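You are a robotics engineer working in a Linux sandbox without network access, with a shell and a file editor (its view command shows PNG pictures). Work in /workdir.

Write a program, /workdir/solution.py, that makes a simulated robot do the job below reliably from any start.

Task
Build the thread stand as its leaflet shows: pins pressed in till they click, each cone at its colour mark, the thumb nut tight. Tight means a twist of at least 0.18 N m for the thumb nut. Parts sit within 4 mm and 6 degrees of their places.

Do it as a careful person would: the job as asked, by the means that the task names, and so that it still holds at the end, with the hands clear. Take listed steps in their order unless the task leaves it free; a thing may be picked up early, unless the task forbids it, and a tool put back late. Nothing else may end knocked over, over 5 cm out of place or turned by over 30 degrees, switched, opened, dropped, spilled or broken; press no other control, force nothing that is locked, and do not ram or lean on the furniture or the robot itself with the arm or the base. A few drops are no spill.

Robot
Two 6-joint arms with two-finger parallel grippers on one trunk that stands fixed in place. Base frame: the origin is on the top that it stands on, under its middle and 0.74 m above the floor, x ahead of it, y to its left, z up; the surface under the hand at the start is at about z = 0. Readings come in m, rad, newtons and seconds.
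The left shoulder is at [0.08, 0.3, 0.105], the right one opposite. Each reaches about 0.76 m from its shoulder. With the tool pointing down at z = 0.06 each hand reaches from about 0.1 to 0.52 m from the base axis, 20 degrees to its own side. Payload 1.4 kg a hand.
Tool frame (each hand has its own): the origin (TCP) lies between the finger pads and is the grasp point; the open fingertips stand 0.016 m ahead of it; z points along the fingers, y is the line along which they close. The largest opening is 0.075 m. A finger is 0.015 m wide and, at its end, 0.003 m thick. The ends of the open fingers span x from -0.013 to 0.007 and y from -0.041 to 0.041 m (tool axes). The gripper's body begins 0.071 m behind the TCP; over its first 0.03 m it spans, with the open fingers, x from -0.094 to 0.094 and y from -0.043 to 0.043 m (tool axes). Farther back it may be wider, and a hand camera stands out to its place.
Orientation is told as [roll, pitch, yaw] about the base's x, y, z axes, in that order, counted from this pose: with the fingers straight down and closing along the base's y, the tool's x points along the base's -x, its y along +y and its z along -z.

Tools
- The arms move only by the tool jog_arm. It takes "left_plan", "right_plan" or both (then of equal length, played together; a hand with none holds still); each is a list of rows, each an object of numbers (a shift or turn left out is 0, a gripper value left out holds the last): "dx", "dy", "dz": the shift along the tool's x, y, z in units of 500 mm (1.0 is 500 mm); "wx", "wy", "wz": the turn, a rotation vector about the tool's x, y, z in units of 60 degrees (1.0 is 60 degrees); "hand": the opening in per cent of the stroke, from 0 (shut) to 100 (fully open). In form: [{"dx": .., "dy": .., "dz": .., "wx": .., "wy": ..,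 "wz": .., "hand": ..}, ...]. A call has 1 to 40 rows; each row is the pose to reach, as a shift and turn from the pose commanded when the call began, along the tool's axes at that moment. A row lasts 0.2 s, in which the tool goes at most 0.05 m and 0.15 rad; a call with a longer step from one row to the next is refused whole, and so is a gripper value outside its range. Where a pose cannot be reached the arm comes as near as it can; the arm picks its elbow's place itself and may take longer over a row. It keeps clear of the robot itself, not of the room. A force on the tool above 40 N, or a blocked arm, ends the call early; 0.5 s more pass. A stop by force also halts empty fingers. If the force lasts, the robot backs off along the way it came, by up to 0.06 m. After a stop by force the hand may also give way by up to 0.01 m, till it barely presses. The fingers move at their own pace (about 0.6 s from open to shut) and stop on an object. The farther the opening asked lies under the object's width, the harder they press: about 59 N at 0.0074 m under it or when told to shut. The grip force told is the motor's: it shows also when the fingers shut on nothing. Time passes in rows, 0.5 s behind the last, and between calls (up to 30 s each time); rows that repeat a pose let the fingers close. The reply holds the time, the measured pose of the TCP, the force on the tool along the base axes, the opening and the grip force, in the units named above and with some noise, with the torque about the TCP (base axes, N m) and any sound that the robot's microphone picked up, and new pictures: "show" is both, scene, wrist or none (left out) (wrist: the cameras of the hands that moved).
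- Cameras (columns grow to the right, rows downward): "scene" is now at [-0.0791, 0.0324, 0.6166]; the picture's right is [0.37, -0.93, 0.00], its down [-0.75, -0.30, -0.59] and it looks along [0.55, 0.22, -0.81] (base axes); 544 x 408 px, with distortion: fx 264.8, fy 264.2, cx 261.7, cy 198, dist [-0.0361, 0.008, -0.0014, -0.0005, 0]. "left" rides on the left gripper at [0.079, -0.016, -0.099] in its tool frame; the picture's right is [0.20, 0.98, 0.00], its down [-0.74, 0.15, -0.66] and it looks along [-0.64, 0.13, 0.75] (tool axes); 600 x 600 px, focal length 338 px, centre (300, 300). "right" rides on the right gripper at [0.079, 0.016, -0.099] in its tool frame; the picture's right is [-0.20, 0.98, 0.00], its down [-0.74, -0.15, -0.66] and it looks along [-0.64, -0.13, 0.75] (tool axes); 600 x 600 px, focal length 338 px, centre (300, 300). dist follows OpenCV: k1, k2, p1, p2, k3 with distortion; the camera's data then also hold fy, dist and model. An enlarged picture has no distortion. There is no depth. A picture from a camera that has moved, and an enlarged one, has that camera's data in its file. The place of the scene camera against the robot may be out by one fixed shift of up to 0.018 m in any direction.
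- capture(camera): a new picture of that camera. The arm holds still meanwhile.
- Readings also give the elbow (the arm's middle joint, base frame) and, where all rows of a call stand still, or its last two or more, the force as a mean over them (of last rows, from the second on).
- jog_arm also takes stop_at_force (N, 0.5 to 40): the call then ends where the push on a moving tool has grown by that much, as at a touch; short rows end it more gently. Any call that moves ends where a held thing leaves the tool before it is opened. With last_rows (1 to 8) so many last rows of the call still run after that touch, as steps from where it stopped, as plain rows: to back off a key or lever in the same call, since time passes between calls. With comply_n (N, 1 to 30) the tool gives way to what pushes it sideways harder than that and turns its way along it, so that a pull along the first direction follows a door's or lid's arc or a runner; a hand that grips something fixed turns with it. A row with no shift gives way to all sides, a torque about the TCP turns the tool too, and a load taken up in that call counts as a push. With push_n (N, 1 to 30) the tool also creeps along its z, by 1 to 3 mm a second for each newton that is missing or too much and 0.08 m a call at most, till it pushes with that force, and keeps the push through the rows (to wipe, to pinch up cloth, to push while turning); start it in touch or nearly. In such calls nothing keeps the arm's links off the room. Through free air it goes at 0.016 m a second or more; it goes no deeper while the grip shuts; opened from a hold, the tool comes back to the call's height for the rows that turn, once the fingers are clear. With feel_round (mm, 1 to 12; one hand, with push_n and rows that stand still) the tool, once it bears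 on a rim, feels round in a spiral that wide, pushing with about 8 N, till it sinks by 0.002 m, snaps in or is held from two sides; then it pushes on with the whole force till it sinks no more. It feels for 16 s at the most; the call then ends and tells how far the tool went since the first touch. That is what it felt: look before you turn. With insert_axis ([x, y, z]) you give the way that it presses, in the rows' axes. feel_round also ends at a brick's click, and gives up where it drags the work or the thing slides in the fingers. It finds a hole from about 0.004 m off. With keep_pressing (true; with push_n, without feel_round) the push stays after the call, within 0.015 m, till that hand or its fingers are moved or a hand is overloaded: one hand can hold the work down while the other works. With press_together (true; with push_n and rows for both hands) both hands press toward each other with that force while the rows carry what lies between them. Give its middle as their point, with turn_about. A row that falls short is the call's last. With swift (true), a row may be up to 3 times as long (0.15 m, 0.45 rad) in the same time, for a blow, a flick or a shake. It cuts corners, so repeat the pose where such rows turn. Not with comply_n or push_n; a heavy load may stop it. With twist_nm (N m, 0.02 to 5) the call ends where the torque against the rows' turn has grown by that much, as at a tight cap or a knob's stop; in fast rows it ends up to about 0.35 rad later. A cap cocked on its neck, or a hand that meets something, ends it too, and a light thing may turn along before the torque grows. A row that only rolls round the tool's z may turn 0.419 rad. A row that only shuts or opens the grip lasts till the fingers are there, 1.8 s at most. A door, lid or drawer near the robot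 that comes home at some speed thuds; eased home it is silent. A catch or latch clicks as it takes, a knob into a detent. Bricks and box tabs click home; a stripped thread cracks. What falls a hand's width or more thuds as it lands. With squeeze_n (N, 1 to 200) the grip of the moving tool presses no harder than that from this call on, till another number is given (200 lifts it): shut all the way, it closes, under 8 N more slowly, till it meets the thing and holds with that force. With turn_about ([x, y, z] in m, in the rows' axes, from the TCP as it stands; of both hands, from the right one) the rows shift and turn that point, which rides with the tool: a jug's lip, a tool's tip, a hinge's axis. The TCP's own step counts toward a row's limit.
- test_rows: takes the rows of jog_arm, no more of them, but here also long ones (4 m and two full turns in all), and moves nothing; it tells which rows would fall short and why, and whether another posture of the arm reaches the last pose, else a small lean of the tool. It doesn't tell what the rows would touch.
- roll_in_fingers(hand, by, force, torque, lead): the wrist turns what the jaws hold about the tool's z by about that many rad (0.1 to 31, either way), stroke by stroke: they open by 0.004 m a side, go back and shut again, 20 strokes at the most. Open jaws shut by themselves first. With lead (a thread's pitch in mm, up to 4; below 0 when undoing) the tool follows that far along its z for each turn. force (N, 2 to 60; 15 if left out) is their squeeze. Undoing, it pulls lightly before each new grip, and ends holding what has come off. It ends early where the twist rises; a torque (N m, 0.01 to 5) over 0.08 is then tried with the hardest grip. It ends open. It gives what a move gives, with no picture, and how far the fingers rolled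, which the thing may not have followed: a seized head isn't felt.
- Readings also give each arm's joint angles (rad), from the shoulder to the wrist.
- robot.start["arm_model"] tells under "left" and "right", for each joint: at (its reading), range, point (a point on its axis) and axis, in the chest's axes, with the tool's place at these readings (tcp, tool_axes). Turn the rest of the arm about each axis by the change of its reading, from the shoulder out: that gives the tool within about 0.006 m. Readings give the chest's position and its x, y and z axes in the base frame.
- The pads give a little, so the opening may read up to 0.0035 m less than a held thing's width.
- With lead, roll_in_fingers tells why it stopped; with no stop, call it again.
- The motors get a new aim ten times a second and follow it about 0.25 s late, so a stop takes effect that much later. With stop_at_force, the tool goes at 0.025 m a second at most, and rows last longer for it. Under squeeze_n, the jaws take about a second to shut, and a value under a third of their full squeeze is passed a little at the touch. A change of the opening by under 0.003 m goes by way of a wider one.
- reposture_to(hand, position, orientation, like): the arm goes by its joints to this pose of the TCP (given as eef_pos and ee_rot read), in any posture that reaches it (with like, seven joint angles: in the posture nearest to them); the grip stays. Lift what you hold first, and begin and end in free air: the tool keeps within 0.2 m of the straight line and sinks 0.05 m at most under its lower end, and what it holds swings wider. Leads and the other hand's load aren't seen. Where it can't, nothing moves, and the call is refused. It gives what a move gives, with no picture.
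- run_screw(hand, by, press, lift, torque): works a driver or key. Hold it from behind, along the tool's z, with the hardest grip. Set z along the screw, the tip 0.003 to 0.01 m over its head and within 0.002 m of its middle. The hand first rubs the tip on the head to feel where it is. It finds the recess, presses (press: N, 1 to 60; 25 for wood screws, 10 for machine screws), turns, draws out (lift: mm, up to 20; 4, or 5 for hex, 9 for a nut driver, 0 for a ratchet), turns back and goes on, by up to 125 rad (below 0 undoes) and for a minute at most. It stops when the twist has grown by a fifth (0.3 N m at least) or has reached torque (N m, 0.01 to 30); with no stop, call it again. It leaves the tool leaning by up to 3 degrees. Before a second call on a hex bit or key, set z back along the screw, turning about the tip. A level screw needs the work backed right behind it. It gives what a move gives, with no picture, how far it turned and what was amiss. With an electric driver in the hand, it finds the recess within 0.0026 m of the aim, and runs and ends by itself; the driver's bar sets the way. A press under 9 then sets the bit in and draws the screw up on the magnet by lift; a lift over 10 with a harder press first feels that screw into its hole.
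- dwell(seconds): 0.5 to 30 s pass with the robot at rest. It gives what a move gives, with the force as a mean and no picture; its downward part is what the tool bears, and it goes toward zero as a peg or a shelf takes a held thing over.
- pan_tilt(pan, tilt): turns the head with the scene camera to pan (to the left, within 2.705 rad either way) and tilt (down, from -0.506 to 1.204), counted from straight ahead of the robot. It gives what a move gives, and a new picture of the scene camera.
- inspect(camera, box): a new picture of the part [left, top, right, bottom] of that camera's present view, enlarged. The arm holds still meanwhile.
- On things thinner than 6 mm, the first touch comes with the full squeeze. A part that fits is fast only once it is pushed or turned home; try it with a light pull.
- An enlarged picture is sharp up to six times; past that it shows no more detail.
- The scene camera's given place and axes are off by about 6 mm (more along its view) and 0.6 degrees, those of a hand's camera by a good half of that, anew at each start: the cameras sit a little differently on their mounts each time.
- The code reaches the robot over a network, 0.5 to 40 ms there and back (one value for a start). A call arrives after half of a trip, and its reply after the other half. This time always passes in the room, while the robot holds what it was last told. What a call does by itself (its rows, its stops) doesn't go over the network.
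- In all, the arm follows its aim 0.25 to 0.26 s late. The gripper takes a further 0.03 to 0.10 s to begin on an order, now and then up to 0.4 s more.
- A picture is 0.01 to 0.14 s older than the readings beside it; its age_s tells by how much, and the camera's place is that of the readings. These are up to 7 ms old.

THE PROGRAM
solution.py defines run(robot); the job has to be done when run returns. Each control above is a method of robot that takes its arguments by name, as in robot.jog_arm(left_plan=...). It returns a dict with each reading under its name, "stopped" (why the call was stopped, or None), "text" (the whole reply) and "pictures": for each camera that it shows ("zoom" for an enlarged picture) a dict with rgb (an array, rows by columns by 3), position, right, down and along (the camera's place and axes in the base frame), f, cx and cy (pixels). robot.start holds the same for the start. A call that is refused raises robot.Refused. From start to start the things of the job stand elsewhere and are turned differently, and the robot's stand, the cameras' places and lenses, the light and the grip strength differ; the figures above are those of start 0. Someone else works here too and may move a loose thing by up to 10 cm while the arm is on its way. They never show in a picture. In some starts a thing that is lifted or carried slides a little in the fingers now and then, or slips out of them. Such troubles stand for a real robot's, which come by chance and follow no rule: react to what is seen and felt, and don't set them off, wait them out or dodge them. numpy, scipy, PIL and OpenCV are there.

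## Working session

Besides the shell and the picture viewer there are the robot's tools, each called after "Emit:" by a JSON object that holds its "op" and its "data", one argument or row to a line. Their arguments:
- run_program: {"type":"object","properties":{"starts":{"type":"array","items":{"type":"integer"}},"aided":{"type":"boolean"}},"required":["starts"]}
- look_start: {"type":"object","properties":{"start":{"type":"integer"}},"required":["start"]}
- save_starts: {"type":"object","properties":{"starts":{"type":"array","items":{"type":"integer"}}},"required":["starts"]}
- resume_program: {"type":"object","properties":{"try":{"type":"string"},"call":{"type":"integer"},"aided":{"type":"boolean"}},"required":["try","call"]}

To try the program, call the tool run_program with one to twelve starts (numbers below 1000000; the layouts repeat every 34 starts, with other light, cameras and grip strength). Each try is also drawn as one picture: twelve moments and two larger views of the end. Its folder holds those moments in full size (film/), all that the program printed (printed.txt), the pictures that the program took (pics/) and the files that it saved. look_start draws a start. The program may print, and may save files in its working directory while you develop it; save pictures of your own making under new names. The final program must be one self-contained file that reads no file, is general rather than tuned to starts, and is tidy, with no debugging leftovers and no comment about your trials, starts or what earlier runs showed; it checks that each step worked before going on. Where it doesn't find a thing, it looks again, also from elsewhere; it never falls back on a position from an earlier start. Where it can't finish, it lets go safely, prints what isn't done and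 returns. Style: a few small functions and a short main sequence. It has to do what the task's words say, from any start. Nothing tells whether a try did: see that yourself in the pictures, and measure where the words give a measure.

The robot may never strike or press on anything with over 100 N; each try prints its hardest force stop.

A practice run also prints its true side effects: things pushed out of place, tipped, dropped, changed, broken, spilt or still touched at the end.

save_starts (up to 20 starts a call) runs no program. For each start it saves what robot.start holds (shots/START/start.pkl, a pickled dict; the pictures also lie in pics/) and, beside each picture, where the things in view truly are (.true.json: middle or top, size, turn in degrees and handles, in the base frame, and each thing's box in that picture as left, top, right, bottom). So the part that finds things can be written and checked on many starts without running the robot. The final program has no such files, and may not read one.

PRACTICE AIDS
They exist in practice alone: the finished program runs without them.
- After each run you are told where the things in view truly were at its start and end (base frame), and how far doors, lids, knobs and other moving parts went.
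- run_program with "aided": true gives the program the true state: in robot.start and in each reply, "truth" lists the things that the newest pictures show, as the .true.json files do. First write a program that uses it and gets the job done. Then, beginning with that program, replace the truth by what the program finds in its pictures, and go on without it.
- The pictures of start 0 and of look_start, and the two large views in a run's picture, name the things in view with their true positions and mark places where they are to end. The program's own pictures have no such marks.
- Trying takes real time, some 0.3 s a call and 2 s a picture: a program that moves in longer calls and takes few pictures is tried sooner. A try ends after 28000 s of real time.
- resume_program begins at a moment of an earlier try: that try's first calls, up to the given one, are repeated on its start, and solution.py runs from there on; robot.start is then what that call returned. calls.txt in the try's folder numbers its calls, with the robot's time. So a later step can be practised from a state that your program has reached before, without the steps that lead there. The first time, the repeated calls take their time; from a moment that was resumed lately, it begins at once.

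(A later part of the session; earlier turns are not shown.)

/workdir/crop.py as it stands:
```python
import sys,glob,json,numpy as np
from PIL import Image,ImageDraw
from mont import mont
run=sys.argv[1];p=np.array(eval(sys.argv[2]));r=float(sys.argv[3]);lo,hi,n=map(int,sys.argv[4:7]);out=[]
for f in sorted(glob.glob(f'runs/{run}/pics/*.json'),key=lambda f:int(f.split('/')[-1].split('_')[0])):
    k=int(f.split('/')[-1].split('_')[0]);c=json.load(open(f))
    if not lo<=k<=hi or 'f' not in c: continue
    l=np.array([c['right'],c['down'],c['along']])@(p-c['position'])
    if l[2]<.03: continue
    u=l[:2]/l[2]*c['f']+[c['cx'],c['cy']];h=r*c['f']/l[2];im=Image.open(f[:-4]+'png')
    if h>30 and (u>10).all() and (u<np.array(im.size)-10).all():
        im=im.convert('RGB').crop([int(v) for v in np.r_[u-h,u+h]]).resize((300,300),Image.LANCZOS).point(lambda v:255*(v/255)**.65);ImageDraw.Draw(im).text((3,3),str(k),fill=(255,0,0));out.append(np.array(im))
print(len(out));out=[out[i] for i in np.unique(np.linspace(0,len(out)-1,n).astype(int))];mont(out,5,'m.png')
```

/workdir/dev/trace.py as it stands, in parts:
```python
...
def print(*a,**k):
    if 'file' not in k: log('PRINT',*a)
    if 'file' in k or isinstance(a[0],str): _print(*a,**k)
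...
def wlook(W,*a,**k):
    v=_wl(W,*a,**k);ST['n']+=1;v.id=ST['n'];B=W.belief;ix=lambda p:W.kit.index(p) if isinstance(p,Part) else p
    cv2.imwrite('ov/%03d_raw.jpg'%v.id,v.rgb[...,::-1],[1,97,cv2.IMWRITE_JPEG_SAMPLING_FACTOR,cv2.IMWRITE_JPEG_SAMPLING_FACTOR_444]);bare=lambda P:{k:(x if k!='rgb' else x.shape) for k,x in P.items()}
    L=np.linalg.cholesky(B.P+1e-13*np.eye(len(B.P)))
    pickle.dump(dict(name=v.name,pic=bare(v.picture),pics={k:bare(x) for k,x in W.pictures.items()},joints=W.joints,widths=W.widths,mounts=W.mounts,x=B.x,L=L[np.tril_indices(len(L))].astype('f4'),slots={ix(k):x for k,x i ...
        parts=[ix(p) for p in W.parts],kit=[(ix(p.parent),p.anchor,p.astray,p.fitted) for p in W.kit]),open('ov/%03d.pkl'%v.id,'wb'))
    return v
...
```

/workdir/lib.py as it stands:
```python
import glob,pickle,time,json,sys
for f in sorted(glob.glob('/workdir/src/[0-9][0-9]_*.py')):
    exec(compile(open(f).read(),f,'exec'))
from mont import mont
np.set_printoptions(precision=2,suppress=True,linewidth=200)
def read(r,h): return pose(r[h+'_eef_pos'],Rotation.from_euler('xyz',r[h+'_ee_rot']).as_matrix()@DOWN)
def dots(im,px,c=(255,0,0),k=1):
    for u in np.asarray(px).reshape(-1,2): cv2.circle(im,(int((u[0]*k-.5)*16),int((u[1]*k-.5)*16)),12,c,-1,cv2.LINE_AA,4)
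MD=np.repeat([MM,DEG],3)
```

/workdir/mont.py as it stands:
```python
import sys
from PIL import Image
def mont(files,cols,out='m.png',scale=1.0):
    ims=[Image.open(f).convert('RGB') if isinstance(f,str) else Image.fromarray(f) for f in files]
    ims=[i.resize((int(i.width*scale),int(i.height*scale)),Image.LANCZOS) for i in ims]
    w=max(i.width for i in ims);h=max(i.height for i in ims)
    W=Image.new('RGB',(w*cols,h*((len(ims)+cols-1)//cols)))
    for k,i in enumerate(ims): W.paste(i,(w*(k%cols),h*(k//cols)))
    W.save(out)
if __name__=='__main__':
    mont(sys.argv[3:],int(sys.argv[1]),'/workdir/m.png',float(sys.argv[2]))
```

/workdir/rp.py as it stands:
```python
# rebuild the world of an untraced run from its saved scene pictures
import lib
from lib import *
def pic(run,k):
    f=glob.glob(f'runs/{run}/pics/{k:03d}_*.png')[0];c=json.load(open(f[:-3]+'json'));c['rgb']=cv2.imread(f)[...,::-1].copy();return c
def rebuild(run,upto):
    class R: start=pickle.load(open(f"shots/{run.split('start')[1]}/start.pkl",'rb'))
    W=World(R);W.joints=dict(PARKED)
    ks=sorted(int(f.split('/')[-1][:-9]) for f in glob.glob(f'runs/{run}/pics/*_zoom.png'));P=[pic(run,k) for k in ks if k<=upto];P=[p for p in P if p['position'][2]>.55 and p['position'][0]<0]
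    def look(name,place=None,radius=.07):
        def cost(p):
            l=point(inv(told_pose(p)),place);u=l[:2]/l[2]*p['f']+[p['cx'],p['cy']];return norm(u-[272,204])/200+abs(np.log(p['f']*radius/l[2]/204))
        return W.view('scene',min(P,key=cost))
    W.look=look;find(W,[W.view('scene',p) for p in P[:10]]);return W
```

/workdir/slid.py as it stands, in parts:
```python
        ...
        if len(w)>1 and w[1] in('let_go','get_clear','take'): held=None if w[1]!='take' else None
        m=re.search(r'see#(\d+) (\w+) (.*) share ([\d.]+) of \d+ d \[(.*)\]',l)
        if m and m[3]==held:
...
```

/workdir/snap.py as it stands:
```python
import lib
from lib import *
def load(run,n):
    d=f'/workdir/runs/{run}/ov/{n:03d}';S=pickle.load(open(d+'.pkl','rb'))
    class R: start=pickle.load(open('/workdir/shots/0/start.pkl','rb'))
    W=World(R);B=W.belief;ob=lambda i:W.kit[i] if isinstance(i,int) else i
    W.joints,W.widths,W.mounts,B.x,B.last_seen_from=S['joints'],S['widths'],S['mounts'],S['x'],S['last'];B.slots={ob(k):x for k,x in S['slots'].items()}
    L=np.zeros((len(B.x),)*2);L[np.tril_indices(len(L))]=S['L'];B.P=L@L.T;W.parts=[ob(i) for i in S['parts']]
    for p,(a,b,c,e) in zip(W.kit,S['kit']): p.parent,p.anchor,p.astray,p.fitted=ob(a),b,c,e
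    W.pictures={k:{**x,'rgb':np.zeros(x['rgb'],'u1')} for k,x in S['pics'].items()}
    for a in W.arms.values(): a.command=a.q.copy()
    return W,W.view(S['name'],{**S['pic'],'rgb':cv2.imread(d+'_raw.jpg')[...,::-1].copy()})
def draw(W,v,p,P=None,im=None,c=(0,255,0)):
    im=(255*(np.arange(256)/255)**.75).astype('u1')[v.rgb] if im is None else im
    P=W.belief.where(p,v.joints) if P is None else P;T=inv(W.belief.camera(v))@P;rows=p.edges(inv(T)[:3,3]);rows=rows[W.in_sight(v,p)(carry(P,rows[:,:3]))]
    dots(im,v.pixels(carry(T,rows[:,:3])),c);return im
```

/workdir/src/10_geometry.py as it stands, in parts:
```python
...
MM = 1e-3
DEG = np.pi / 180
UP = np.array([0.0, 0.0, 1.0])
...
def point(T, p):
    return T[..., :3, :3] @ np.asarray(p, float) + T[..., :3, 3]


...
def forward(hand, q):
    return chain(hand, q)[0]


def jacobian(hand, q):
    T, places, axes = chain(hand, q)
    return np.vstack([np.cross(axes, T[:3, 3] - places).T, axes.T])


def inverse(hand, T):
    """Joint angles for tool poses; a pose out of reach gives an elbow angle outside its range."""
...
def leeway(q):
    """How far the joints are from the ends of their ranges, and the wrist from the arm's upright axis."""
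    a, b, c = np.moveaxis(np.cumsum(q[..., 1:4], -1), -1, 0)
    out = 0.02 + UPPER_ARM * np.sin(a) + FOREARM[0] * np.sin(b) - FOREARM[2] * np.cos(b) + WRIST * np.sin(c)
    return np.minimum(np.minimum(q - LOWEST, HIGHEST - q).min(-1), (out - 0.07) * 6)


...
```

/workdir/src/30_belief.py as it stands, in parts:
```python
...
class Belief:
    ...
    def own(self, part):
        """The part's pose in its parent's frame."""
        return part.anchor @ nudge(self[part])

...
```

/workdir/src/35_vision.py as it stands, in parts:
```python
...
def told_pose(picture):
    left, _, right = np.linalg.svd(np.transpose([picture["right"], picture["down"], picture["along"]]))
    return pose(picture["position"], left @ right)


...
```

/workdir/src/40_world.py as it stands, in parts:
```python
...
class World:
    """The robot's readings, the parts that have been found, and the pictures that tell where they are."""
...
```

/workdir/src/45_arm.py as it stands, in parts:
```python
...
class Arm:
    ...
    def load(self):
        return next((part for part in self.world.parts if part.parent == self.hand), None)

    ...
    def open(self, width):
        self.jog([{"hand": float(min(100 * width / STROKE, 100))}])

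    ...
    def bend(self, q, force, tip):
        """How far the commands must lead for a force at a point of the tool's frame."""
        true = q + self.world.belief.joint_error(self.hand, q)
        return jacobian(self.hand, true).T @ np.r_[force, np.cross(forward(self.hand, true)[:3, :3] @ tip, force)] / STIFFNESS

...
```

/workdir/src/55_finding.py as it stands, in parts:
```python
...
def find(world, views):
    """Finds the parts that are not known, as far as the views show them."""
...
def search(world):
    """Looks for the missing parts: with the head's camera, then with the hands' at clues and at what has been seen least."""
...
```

View /workdir/m.png

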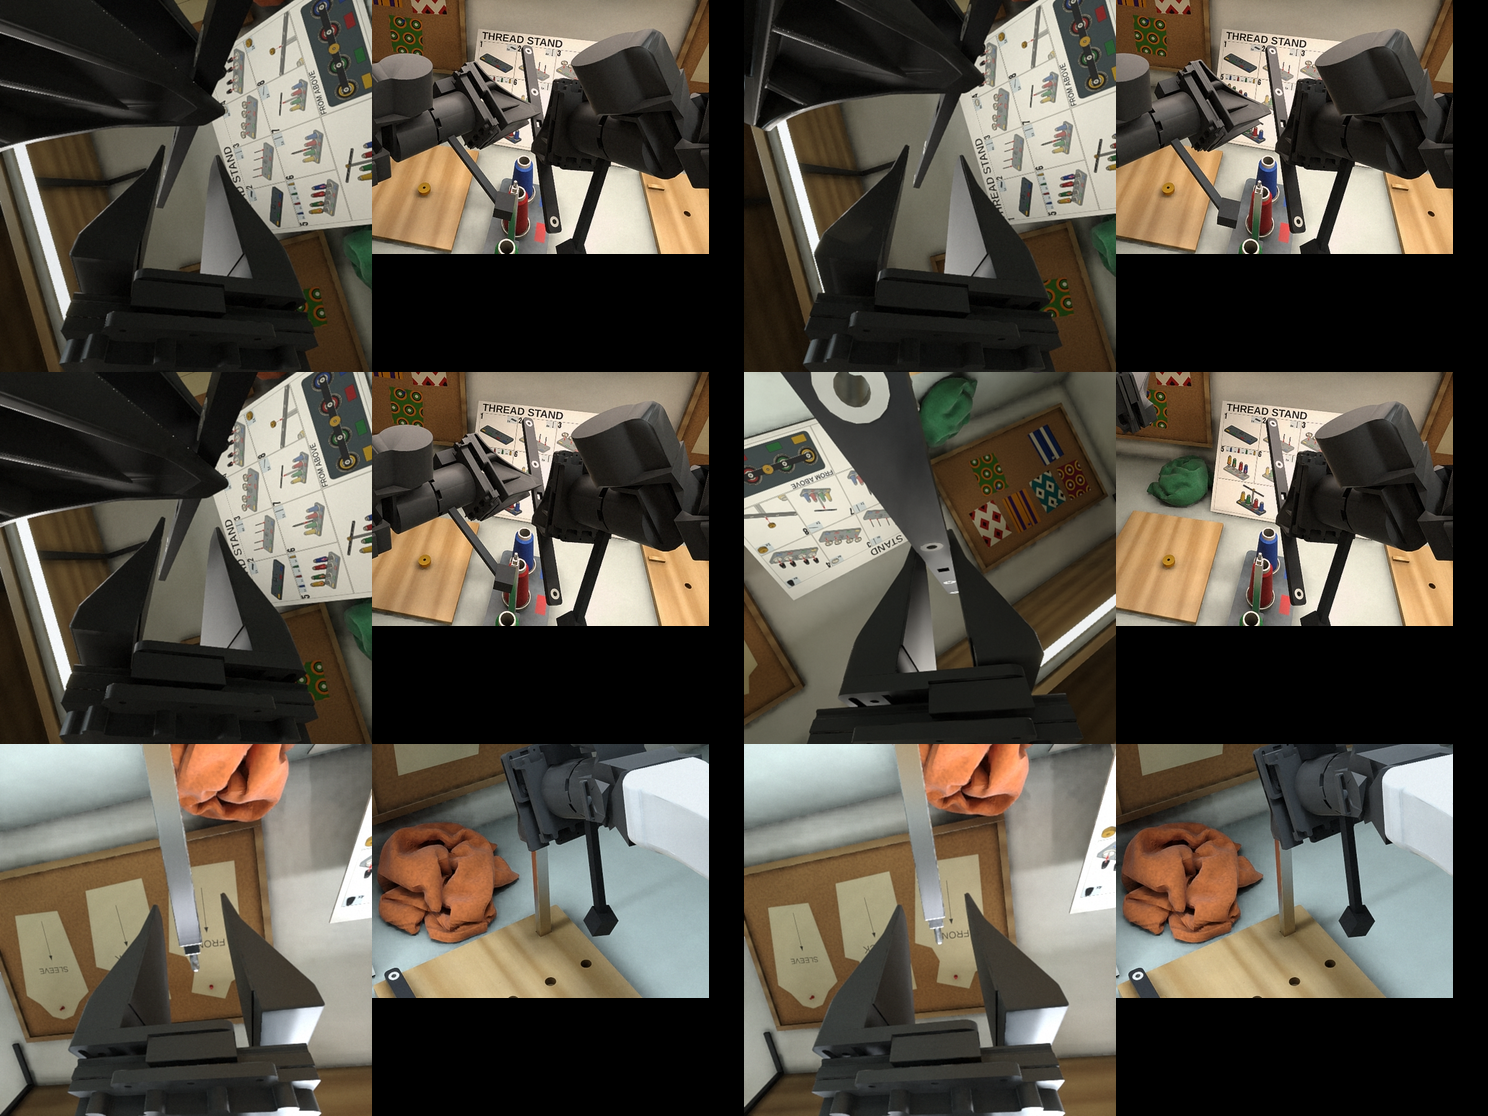

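```bash
cd /workdir && cat > b.py <<'E'
import glob,re,sys,numpy as np
kind=sys.argv[1];rows=[]
for f in sorted(glob.glob('runs/02[3457]_*/log.txt')):
    L=open(f).read().split('\n')
    for i,l in enumerate(L):
        if re.search(r'grasp \w+ '+kind,l):
            pre=[x for x in L[max(0,i-60):i]];k=max([j for j,x in enumerate(pre) if 'reach_for' in x]+[0]);n=sum('approach miss' in x for x in pre[k:])
            nxt=L[i+2]
            if 'slide' in nxt:
                v=[np.array(x.split(),float) for x in re.findall(r'\[(.*?)\]',nxt)];rows.append((f[5:16],n,v[1],v[2],v[3]))
np.set_printoptions(precision=0,suppress=True)
if kind=='mast':
    for r in rows: print(r[0],r[1],r[2],r[4],end=' | ' if rows.index(r)%2==0 else '\n') if 0 else print(r[0][1:3],r[0][-2:],r[1],r[2],r[4])
else: print(kind,len(rows),np.percentile([r[2][2] for r in rows],[0,5,50,95,99,100]))
E
python3 b.py mast | paste - - | sed 's/  */ /g; s/\.//g'; for k in pin dish holder ".*cone" bar nut; do python3 b.py "$k"; done
cat > c.py <<'E'
from rp import *
class R: start=pickle.load(open("shots/83/start.pkl",'rb'))
W=World(R)
for run,ks in (('029_start83',(583,586,590,595,602)),('029_start80',(601,606,610,615))):
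  for k in ks:
    try: c=pic(run,k)
    except IndexError: continue
    q=inverse('right',told_pose(c)@inv(W.mounts['right']));print(k,q,forward('right',q)[:3,3]/MM,'%.3f'%leeway(q))
E
python3 c.py
```

```text
23 37 1 [ 4 1 12] [ 1 -0 -7]	23 38 1 [ 4 -0 8] [-8 -0 -8]
23 44 2 [4 0 8] [ 1 -0 -6]	23 47 1 [ 5 -2 9] [-1 0 -8]
23 49 1 [ 4 -0 6] [-8 -0 -7]	23 51 1 [ 3 -0 2] [-8 1 -7]
23 52 1 [ 4 -1 6] [-8 4 -8]	23 56 1 [ 0 -1 5] [-10 11 -8]
23 57 1 [ 2 -2 8] [-8 12 -6]	23 61 1 [ 4 -0 8] [-8 1 -6]
24 39 2 [ 2 -2 12] [-9 17 -7]	24 40 1 [ 5 0 13] [-5 2 -6]
24 41 1 [-1 -0 0] [-14 2 -9]	24 42 1 [ 0 -0 4] [-9 13 -8]
24 43 1 [ 4 -1 8] [-8 5 -8]	24 45 1 [ 2 -0 3] [-8 -1 -7]
24 46 1 [ 7 -2 5] [-8 2 -8]	24 56 1 [ 0 -0 4] [-9 11 -8]
24 59 1 [3 0 6] [-7 -1 -8]	24 68 1 [4 2 8] [-0 0 -7]
24 69 1 [ 3 -1 6] [-8 1 -7]	25 36 1 [ 4 -1 10] [ 0 0 -6]
25 40 1 [ 4 -0 6] [-6 2 -8]	25 42 1 [ 1 -1 5] [-9 13 -8]
25 43 1 [ 4 -1 8] [-8 4 -8]	25 48 1 [ 4 -1 7] [-8 1 -8]
25 51 1 [ 4 -1 7] [-8 2 -8]	25 54 2 [ 2 -4 12] [-10 17 -7]
25 55 1 [ 2 -0 3] [-8 -0 -7]	25 57 1 [1 0 5] [-9 13 -8]
25 61 1 [4 1 8] [-8 0 -7]	27 58 2 [ 2 -2 12] [-8 16 -6]
27 60 1 [4 0 6] [ 0 1 -7]	27 62 1 [3 0 5] [-8 -0 -7]
27 63 1 [4 2 5] [ 0 0 -6]	27 64 1 [ 5 -1 12] [ 1 -2 -7]
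27 65 1 [ 2 2 10] [-1 1 -7]	27 66 2 [ 2 -0 6] [ 1 0 -7]
27 67 1 [-0 2 -6] [-11 9 -11]	27 71 1 [ 4 0 11] [ 0 -1 -7]
27 72 1 [4 0 6] [-8 0 -7]	27 84 1 [ 4 -0 8] [-8 2 -8]
27 87 1 [4 0 7] [-7 1 -7]	
pin 188 [-4. -2.  1.  3.  4. 12.]
dish 192 [-6. -2. -0.  2.  5.  8.]
holder 200 [-6. -3. -0.  4.  6.  8.]
.*cone 206 [-6. -2.  2.  7.  9. 10.]
bar 41 [-5. -4. -1.  3.  6.  8.]
nut 43 [-4. -3.  0.  4.  8.  9.]
583 [ 2.19  0.75  0.24  3.8  -0.32 -0.18] [  24.23 -147.17  543.76] -2.264
586 [-0.18  0.04  1.59  0.76  0.13 -0.14] [ 467.64 -355.86  212.99] 0.777
590 [-0.18  0.07  1.64  0.69  0.18 -0.18] [ 477.27 -355.22  189.26] 0.849
595 [-0.17  0.14  1.53  0.78  0.15 -0.15] [ 484.07 -354.55  189.29] 0.757
602 [ 0.94  0.56  0.79  1.24 -0.55  0.71] [391.14  52.01 229.37] 0.298
601 [-0.19 -0.25  2.11  0.17  0.16 -0.07] [ 458.9  -351.56  203.16] 0.944
606 [-0.2  -0.32  2.09  0.27  0.17 -0.08] [ 439.35 -354.49  218.92] 0.963
610 [-0.19 -0.25  2.11  0.17  0.16 -0.07] [ 457.79 -352.12  199.64] 0.941
615 [-0.23 -0.45  2.36 -0.07  0.21 -0.05] [ 430.02 -353.46  212.54] 0.690
```

```bash
cd /workdir && export OMP_NUM_THREADS=1 OPENBLAS_NUM_THREADS=1 && cat > b.py <<'E'
from snap import *
import re
for f in sorted(glob.glob('runs/02[3457]_*/log.txt')):
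    s=open(f).read();i=s.find(' tighten')
    if i<0 or 'swing' not in s: continue
    s=s[i:];n=int(re.findall(r'see#(\d+)',s[:s.find('swing')])[-1]);hand=re.search(r'reach_for (\w+)',s)[1]
    try: S=pickle.load(open(f[:-7]+'ov/%03d.pkl'%n,'rb'))
    except Exception: continue
    T=forward(hand,S['joints'][hand]);sw=re.findall(r'swing (\S+) (\S+)',s);t=np.array([float(x[1]) for x in sw])
    print(f[6:8],f[14:16],'lean %.0f'%(np.arccos(-T[2,2])/DEG*np.sign(-T[2,0])),sw[0][0],len(t),'idle %.2f'%t[0],' '.join('%.2f'%x for x in t[-4:]-t[0]))
E
python3 b.py | sort -k4 -n | paste - -
cat > c.py <<'E'
from snap import *
import re
for kind in('mast','cone','pin','nut','bar'):
  A=[];b=[]
  for f in sorted(glob.glob('runs/02[57]_*/log.txt')):
    L=open(f).read().split('\n')
    for i,l in enumerate(L):
        m=re.search(r'grasp (\w+) .*'+kind,l)
        if m and 'slide' in L[i+2] and 'see#' in L[i+3]:
            W,v=load(f.split('/')[1],int(re.search(r'see#(\d+)',L[i+3])[1]));a=W.arms[m[1]];p=a.load
            A.append(jacobian(a.hand,a.q)[:3]@a.bend(a.q,UP,point(W.belief.own(p),p.middle))/MM);b.append(np.array(re.findall(r'\[(.*?)\]',L[i+2])[1].split(),float))
  A,b=np.array(A),np.array(b);w=np.median((A*b).sum(1)/(A*A).sum(1));print(kind,len(A),'weight %.2f'%w,'rest z',np.percentile((b-w*A)[:,2],[0,10,50,90,100]))
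E
python3 c.py
```

```text
24 40 lean 38 -70 34 idle 0.12 0.06 0.11 inf inf	24 59 lean 38 -70 34 idle 0.12 0.03 0.06 inf inf
23 38 lean 44 -50 47 idle 0.14 0.01 0.03 inf inf	23 51 lean 44 -90 27 idle 0.13 0.00 0.03 inf inf
24 39 lean 44 -80 30 idle 0.15 -0.01 0.00 inf inf	25 51 lean 44 -90 27 idle 0.12 0.01 0.09 inf inf
25 40 lean 45 -80 30 idle 0.14 0.02 0.05 inf inf	27 65 lean 45 -70 34 idle 0.13 0.00 0.02 inf inf
23 47 lean 46 -90 27 idle 0.15 0.01 0.01 inf inf	27 64 lean 46 -80 30 idle 0.13 0.00 0.08 inf inf
25 55 lean 47 -50 47 idle 0.13 0.05 0.14 inf inf	27 84 lean 47 -70 34 idle 0.11 0.04 0.06 inf inf
23 44 lean 48 -50 47 idle 0.11 -0.01 0.22 inf inf	23 61 lean 48 -80 30 idle 0.16 -0.01 0.03 inf inf
24 43 lean 48 -90 27 idle 0.14 0.01 0.04 inf inf	25 36 lean 48 -60 40 idle 0.14 0.00 0.21 inf inf
25 43 lean 48 -80 30 idle 0.12 0.06 0.08 inf inf	24 45 lean 49 -80 30 idle 0.06 0.15 0.10 inf inf
25 61 lean 49 -90 27 idle 0.10 0.05 0.09 inf inf	24 56 lean 59 -90 27 idle 0.07 0.11 0.08 inf inf
25 54 lean 60 -90 27 idle 0.14 0.00 0.05 inf inf	25 57 lean 60 -90 27 idle 0.14 0.00 0.01 inf inf
27 72 lean 60 -80 30 idle 0.13 0.00 0.10 inf inf	24 41 lean 61 -110 23 idle 0.13 0.01 0.15 inf inf
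27 62 lean 61 -110 24 idle 0.12 0.38 0.01 inf inf	24 46 lean 62 -90 27 idle 0.12 0.07 0.12 inf inf
24 42 lean 71 -100 24 idle 0.10 0.03 0.03 0.28 inf	25 42 lean 71 -100 24 idle 0.10 0.01 0.07 inf inf
23 49 lean 75 -100 24 idle 0.12 -0.01 0.05 0.24 inf	27 87 lean 78 -90 27 idle 0.14 -0.05 0.05 inf inf
25 48 lean 79 -90 27 idle 0.13 0.03 0.03 inf inf	27 58 lean 79 -80 30 idle 0.11 0.02 -0.02 inf inf
23 37 lean 80 -90 27 idle 0.13 -0.02 0.00 inf inf	24 68 lean 80 -110 23 idle 0.10 0.03 0.05 0.46 inf
27 66 lean 80 -50 47 idle 0.11 0.03 0.18 inf inf	27 71 lean 80 -90 27 idle 0.15 0.01 -0.02 inf inf
23 52 lean 82 -70 34 idle 0.13 0.01 0.03 0.59 inf	24 69 lean 82 -90 27 idle 0.14 0.02 0.04 inf inf
27 63 lean 82 -90 31 idle 0.17 0.20 -0.01 inf inf	27 67 lean 82 -80 30 idle 0.10 0.00 0.02 inf inf
27 60 lean 84 -90 27 idle 0.14 0.38 0.15 0.57 inf	
mast 22 weight 1.14 rest z [-11.73  -3.59   0.02   1.62   2.58]
cone 100 weight 0.48 rest z [-6.93 -3.14  0.11  2.44  6.82]
pin 92 weight 0.14 rest z [-2.61 -1.48  0.14  1.57 10.58]
nut 23 weight 0.06 rest z [-3.49 -2.39 -0.34  2.11  4.34]
bar 22 weight -0.12 rest z [-2.98 -2.15  0.01  3.28  3.73]
```

```bash
cd /workdir && python3 crop.py 029_start76 "[0.452,-0.35,0.11]" 0.09 240 520 20; cp m.png m2.png; python3 mont.py 4 0.7 runs/029_start85/film/0[3-6]*.png; python3 -c "
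from PIL import Image
a,b=Image.open('m2.png'),Image.open('m.png');c=Image.new('RGB',(1530,a.height+b.height));c.paste(a,(0,0));c.paste(b,(0,a.height));c.save('m.png')"
```

```text
29
```

View /workdir/m.png

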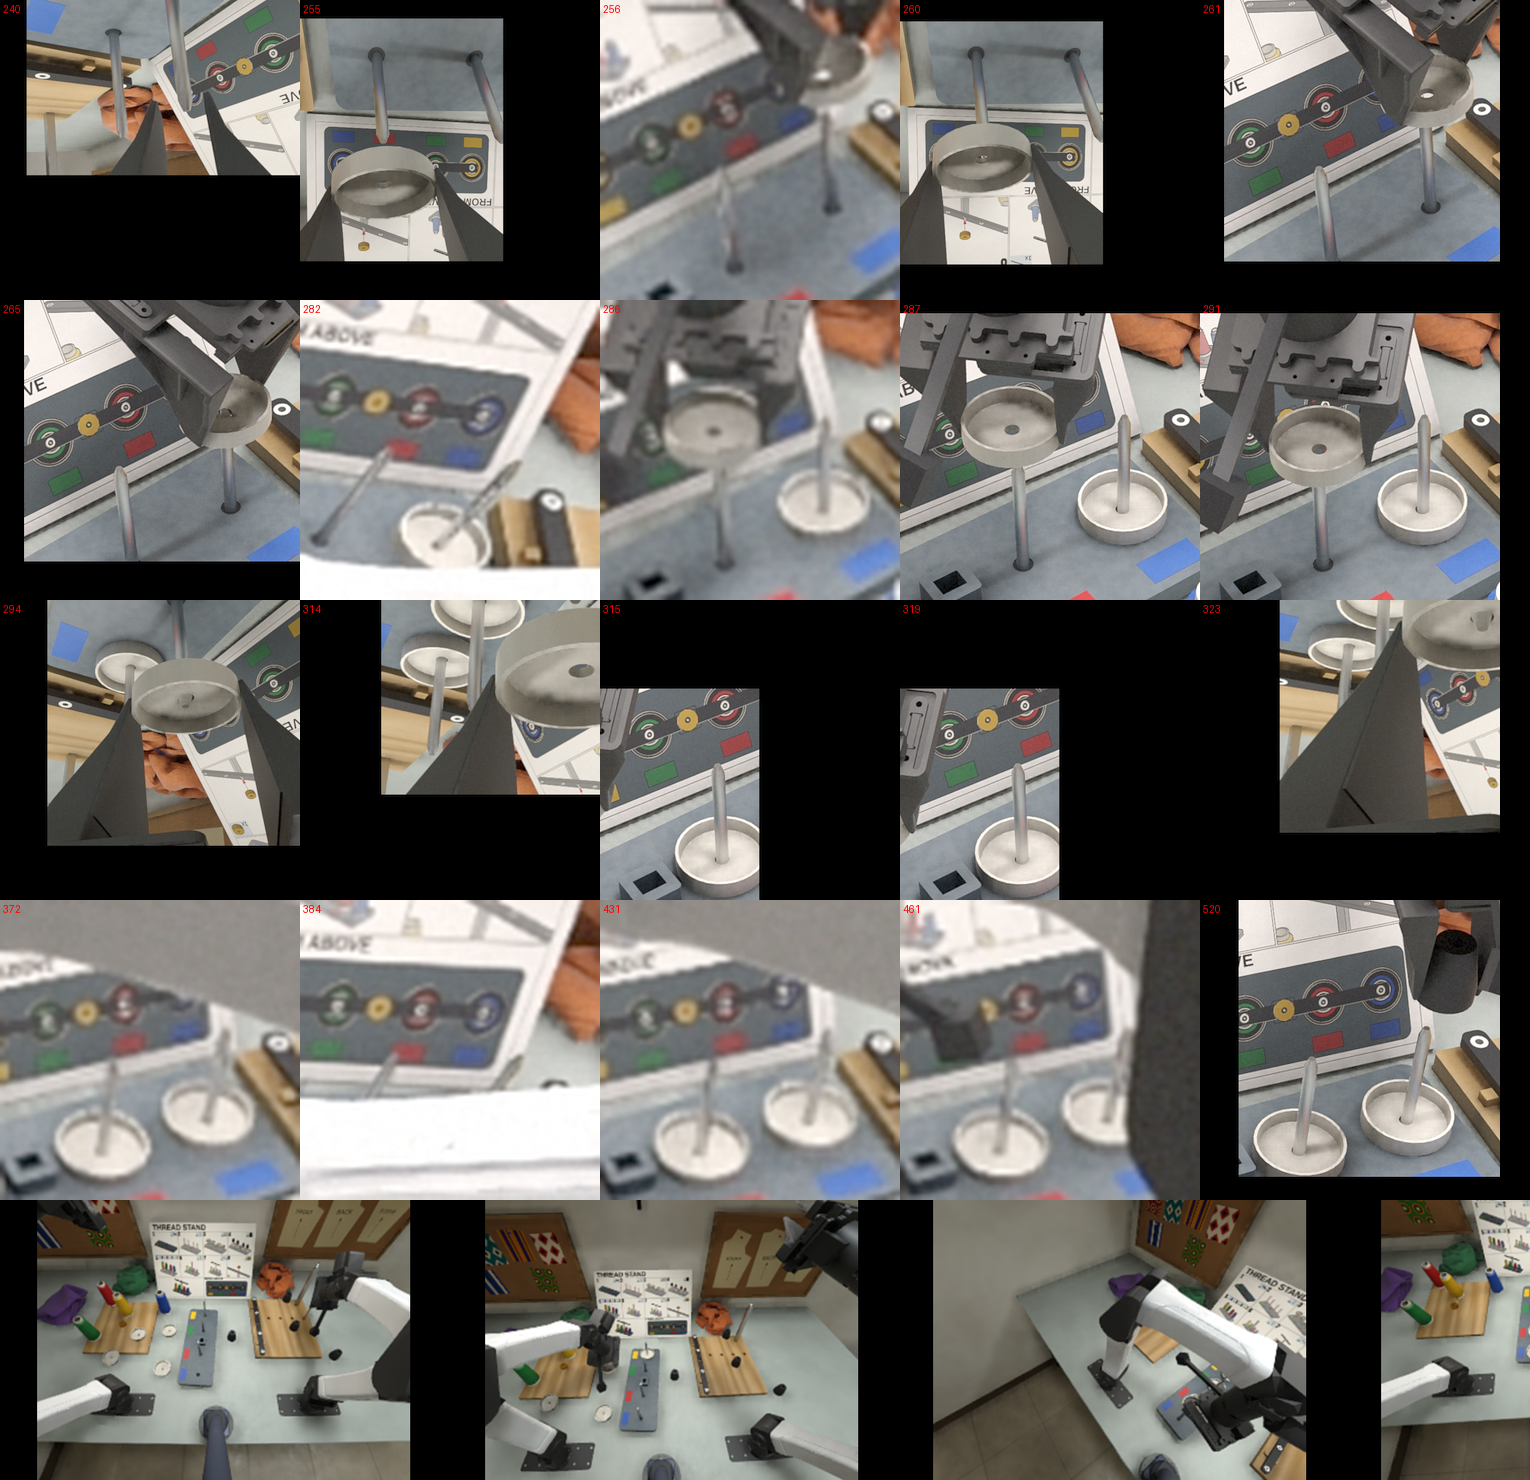

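```bash
cd /workdir && python3 crop.py 029_start76 "[0.437,-0.133,0.12]" 0.06 345 500 10
```

```text
28
```

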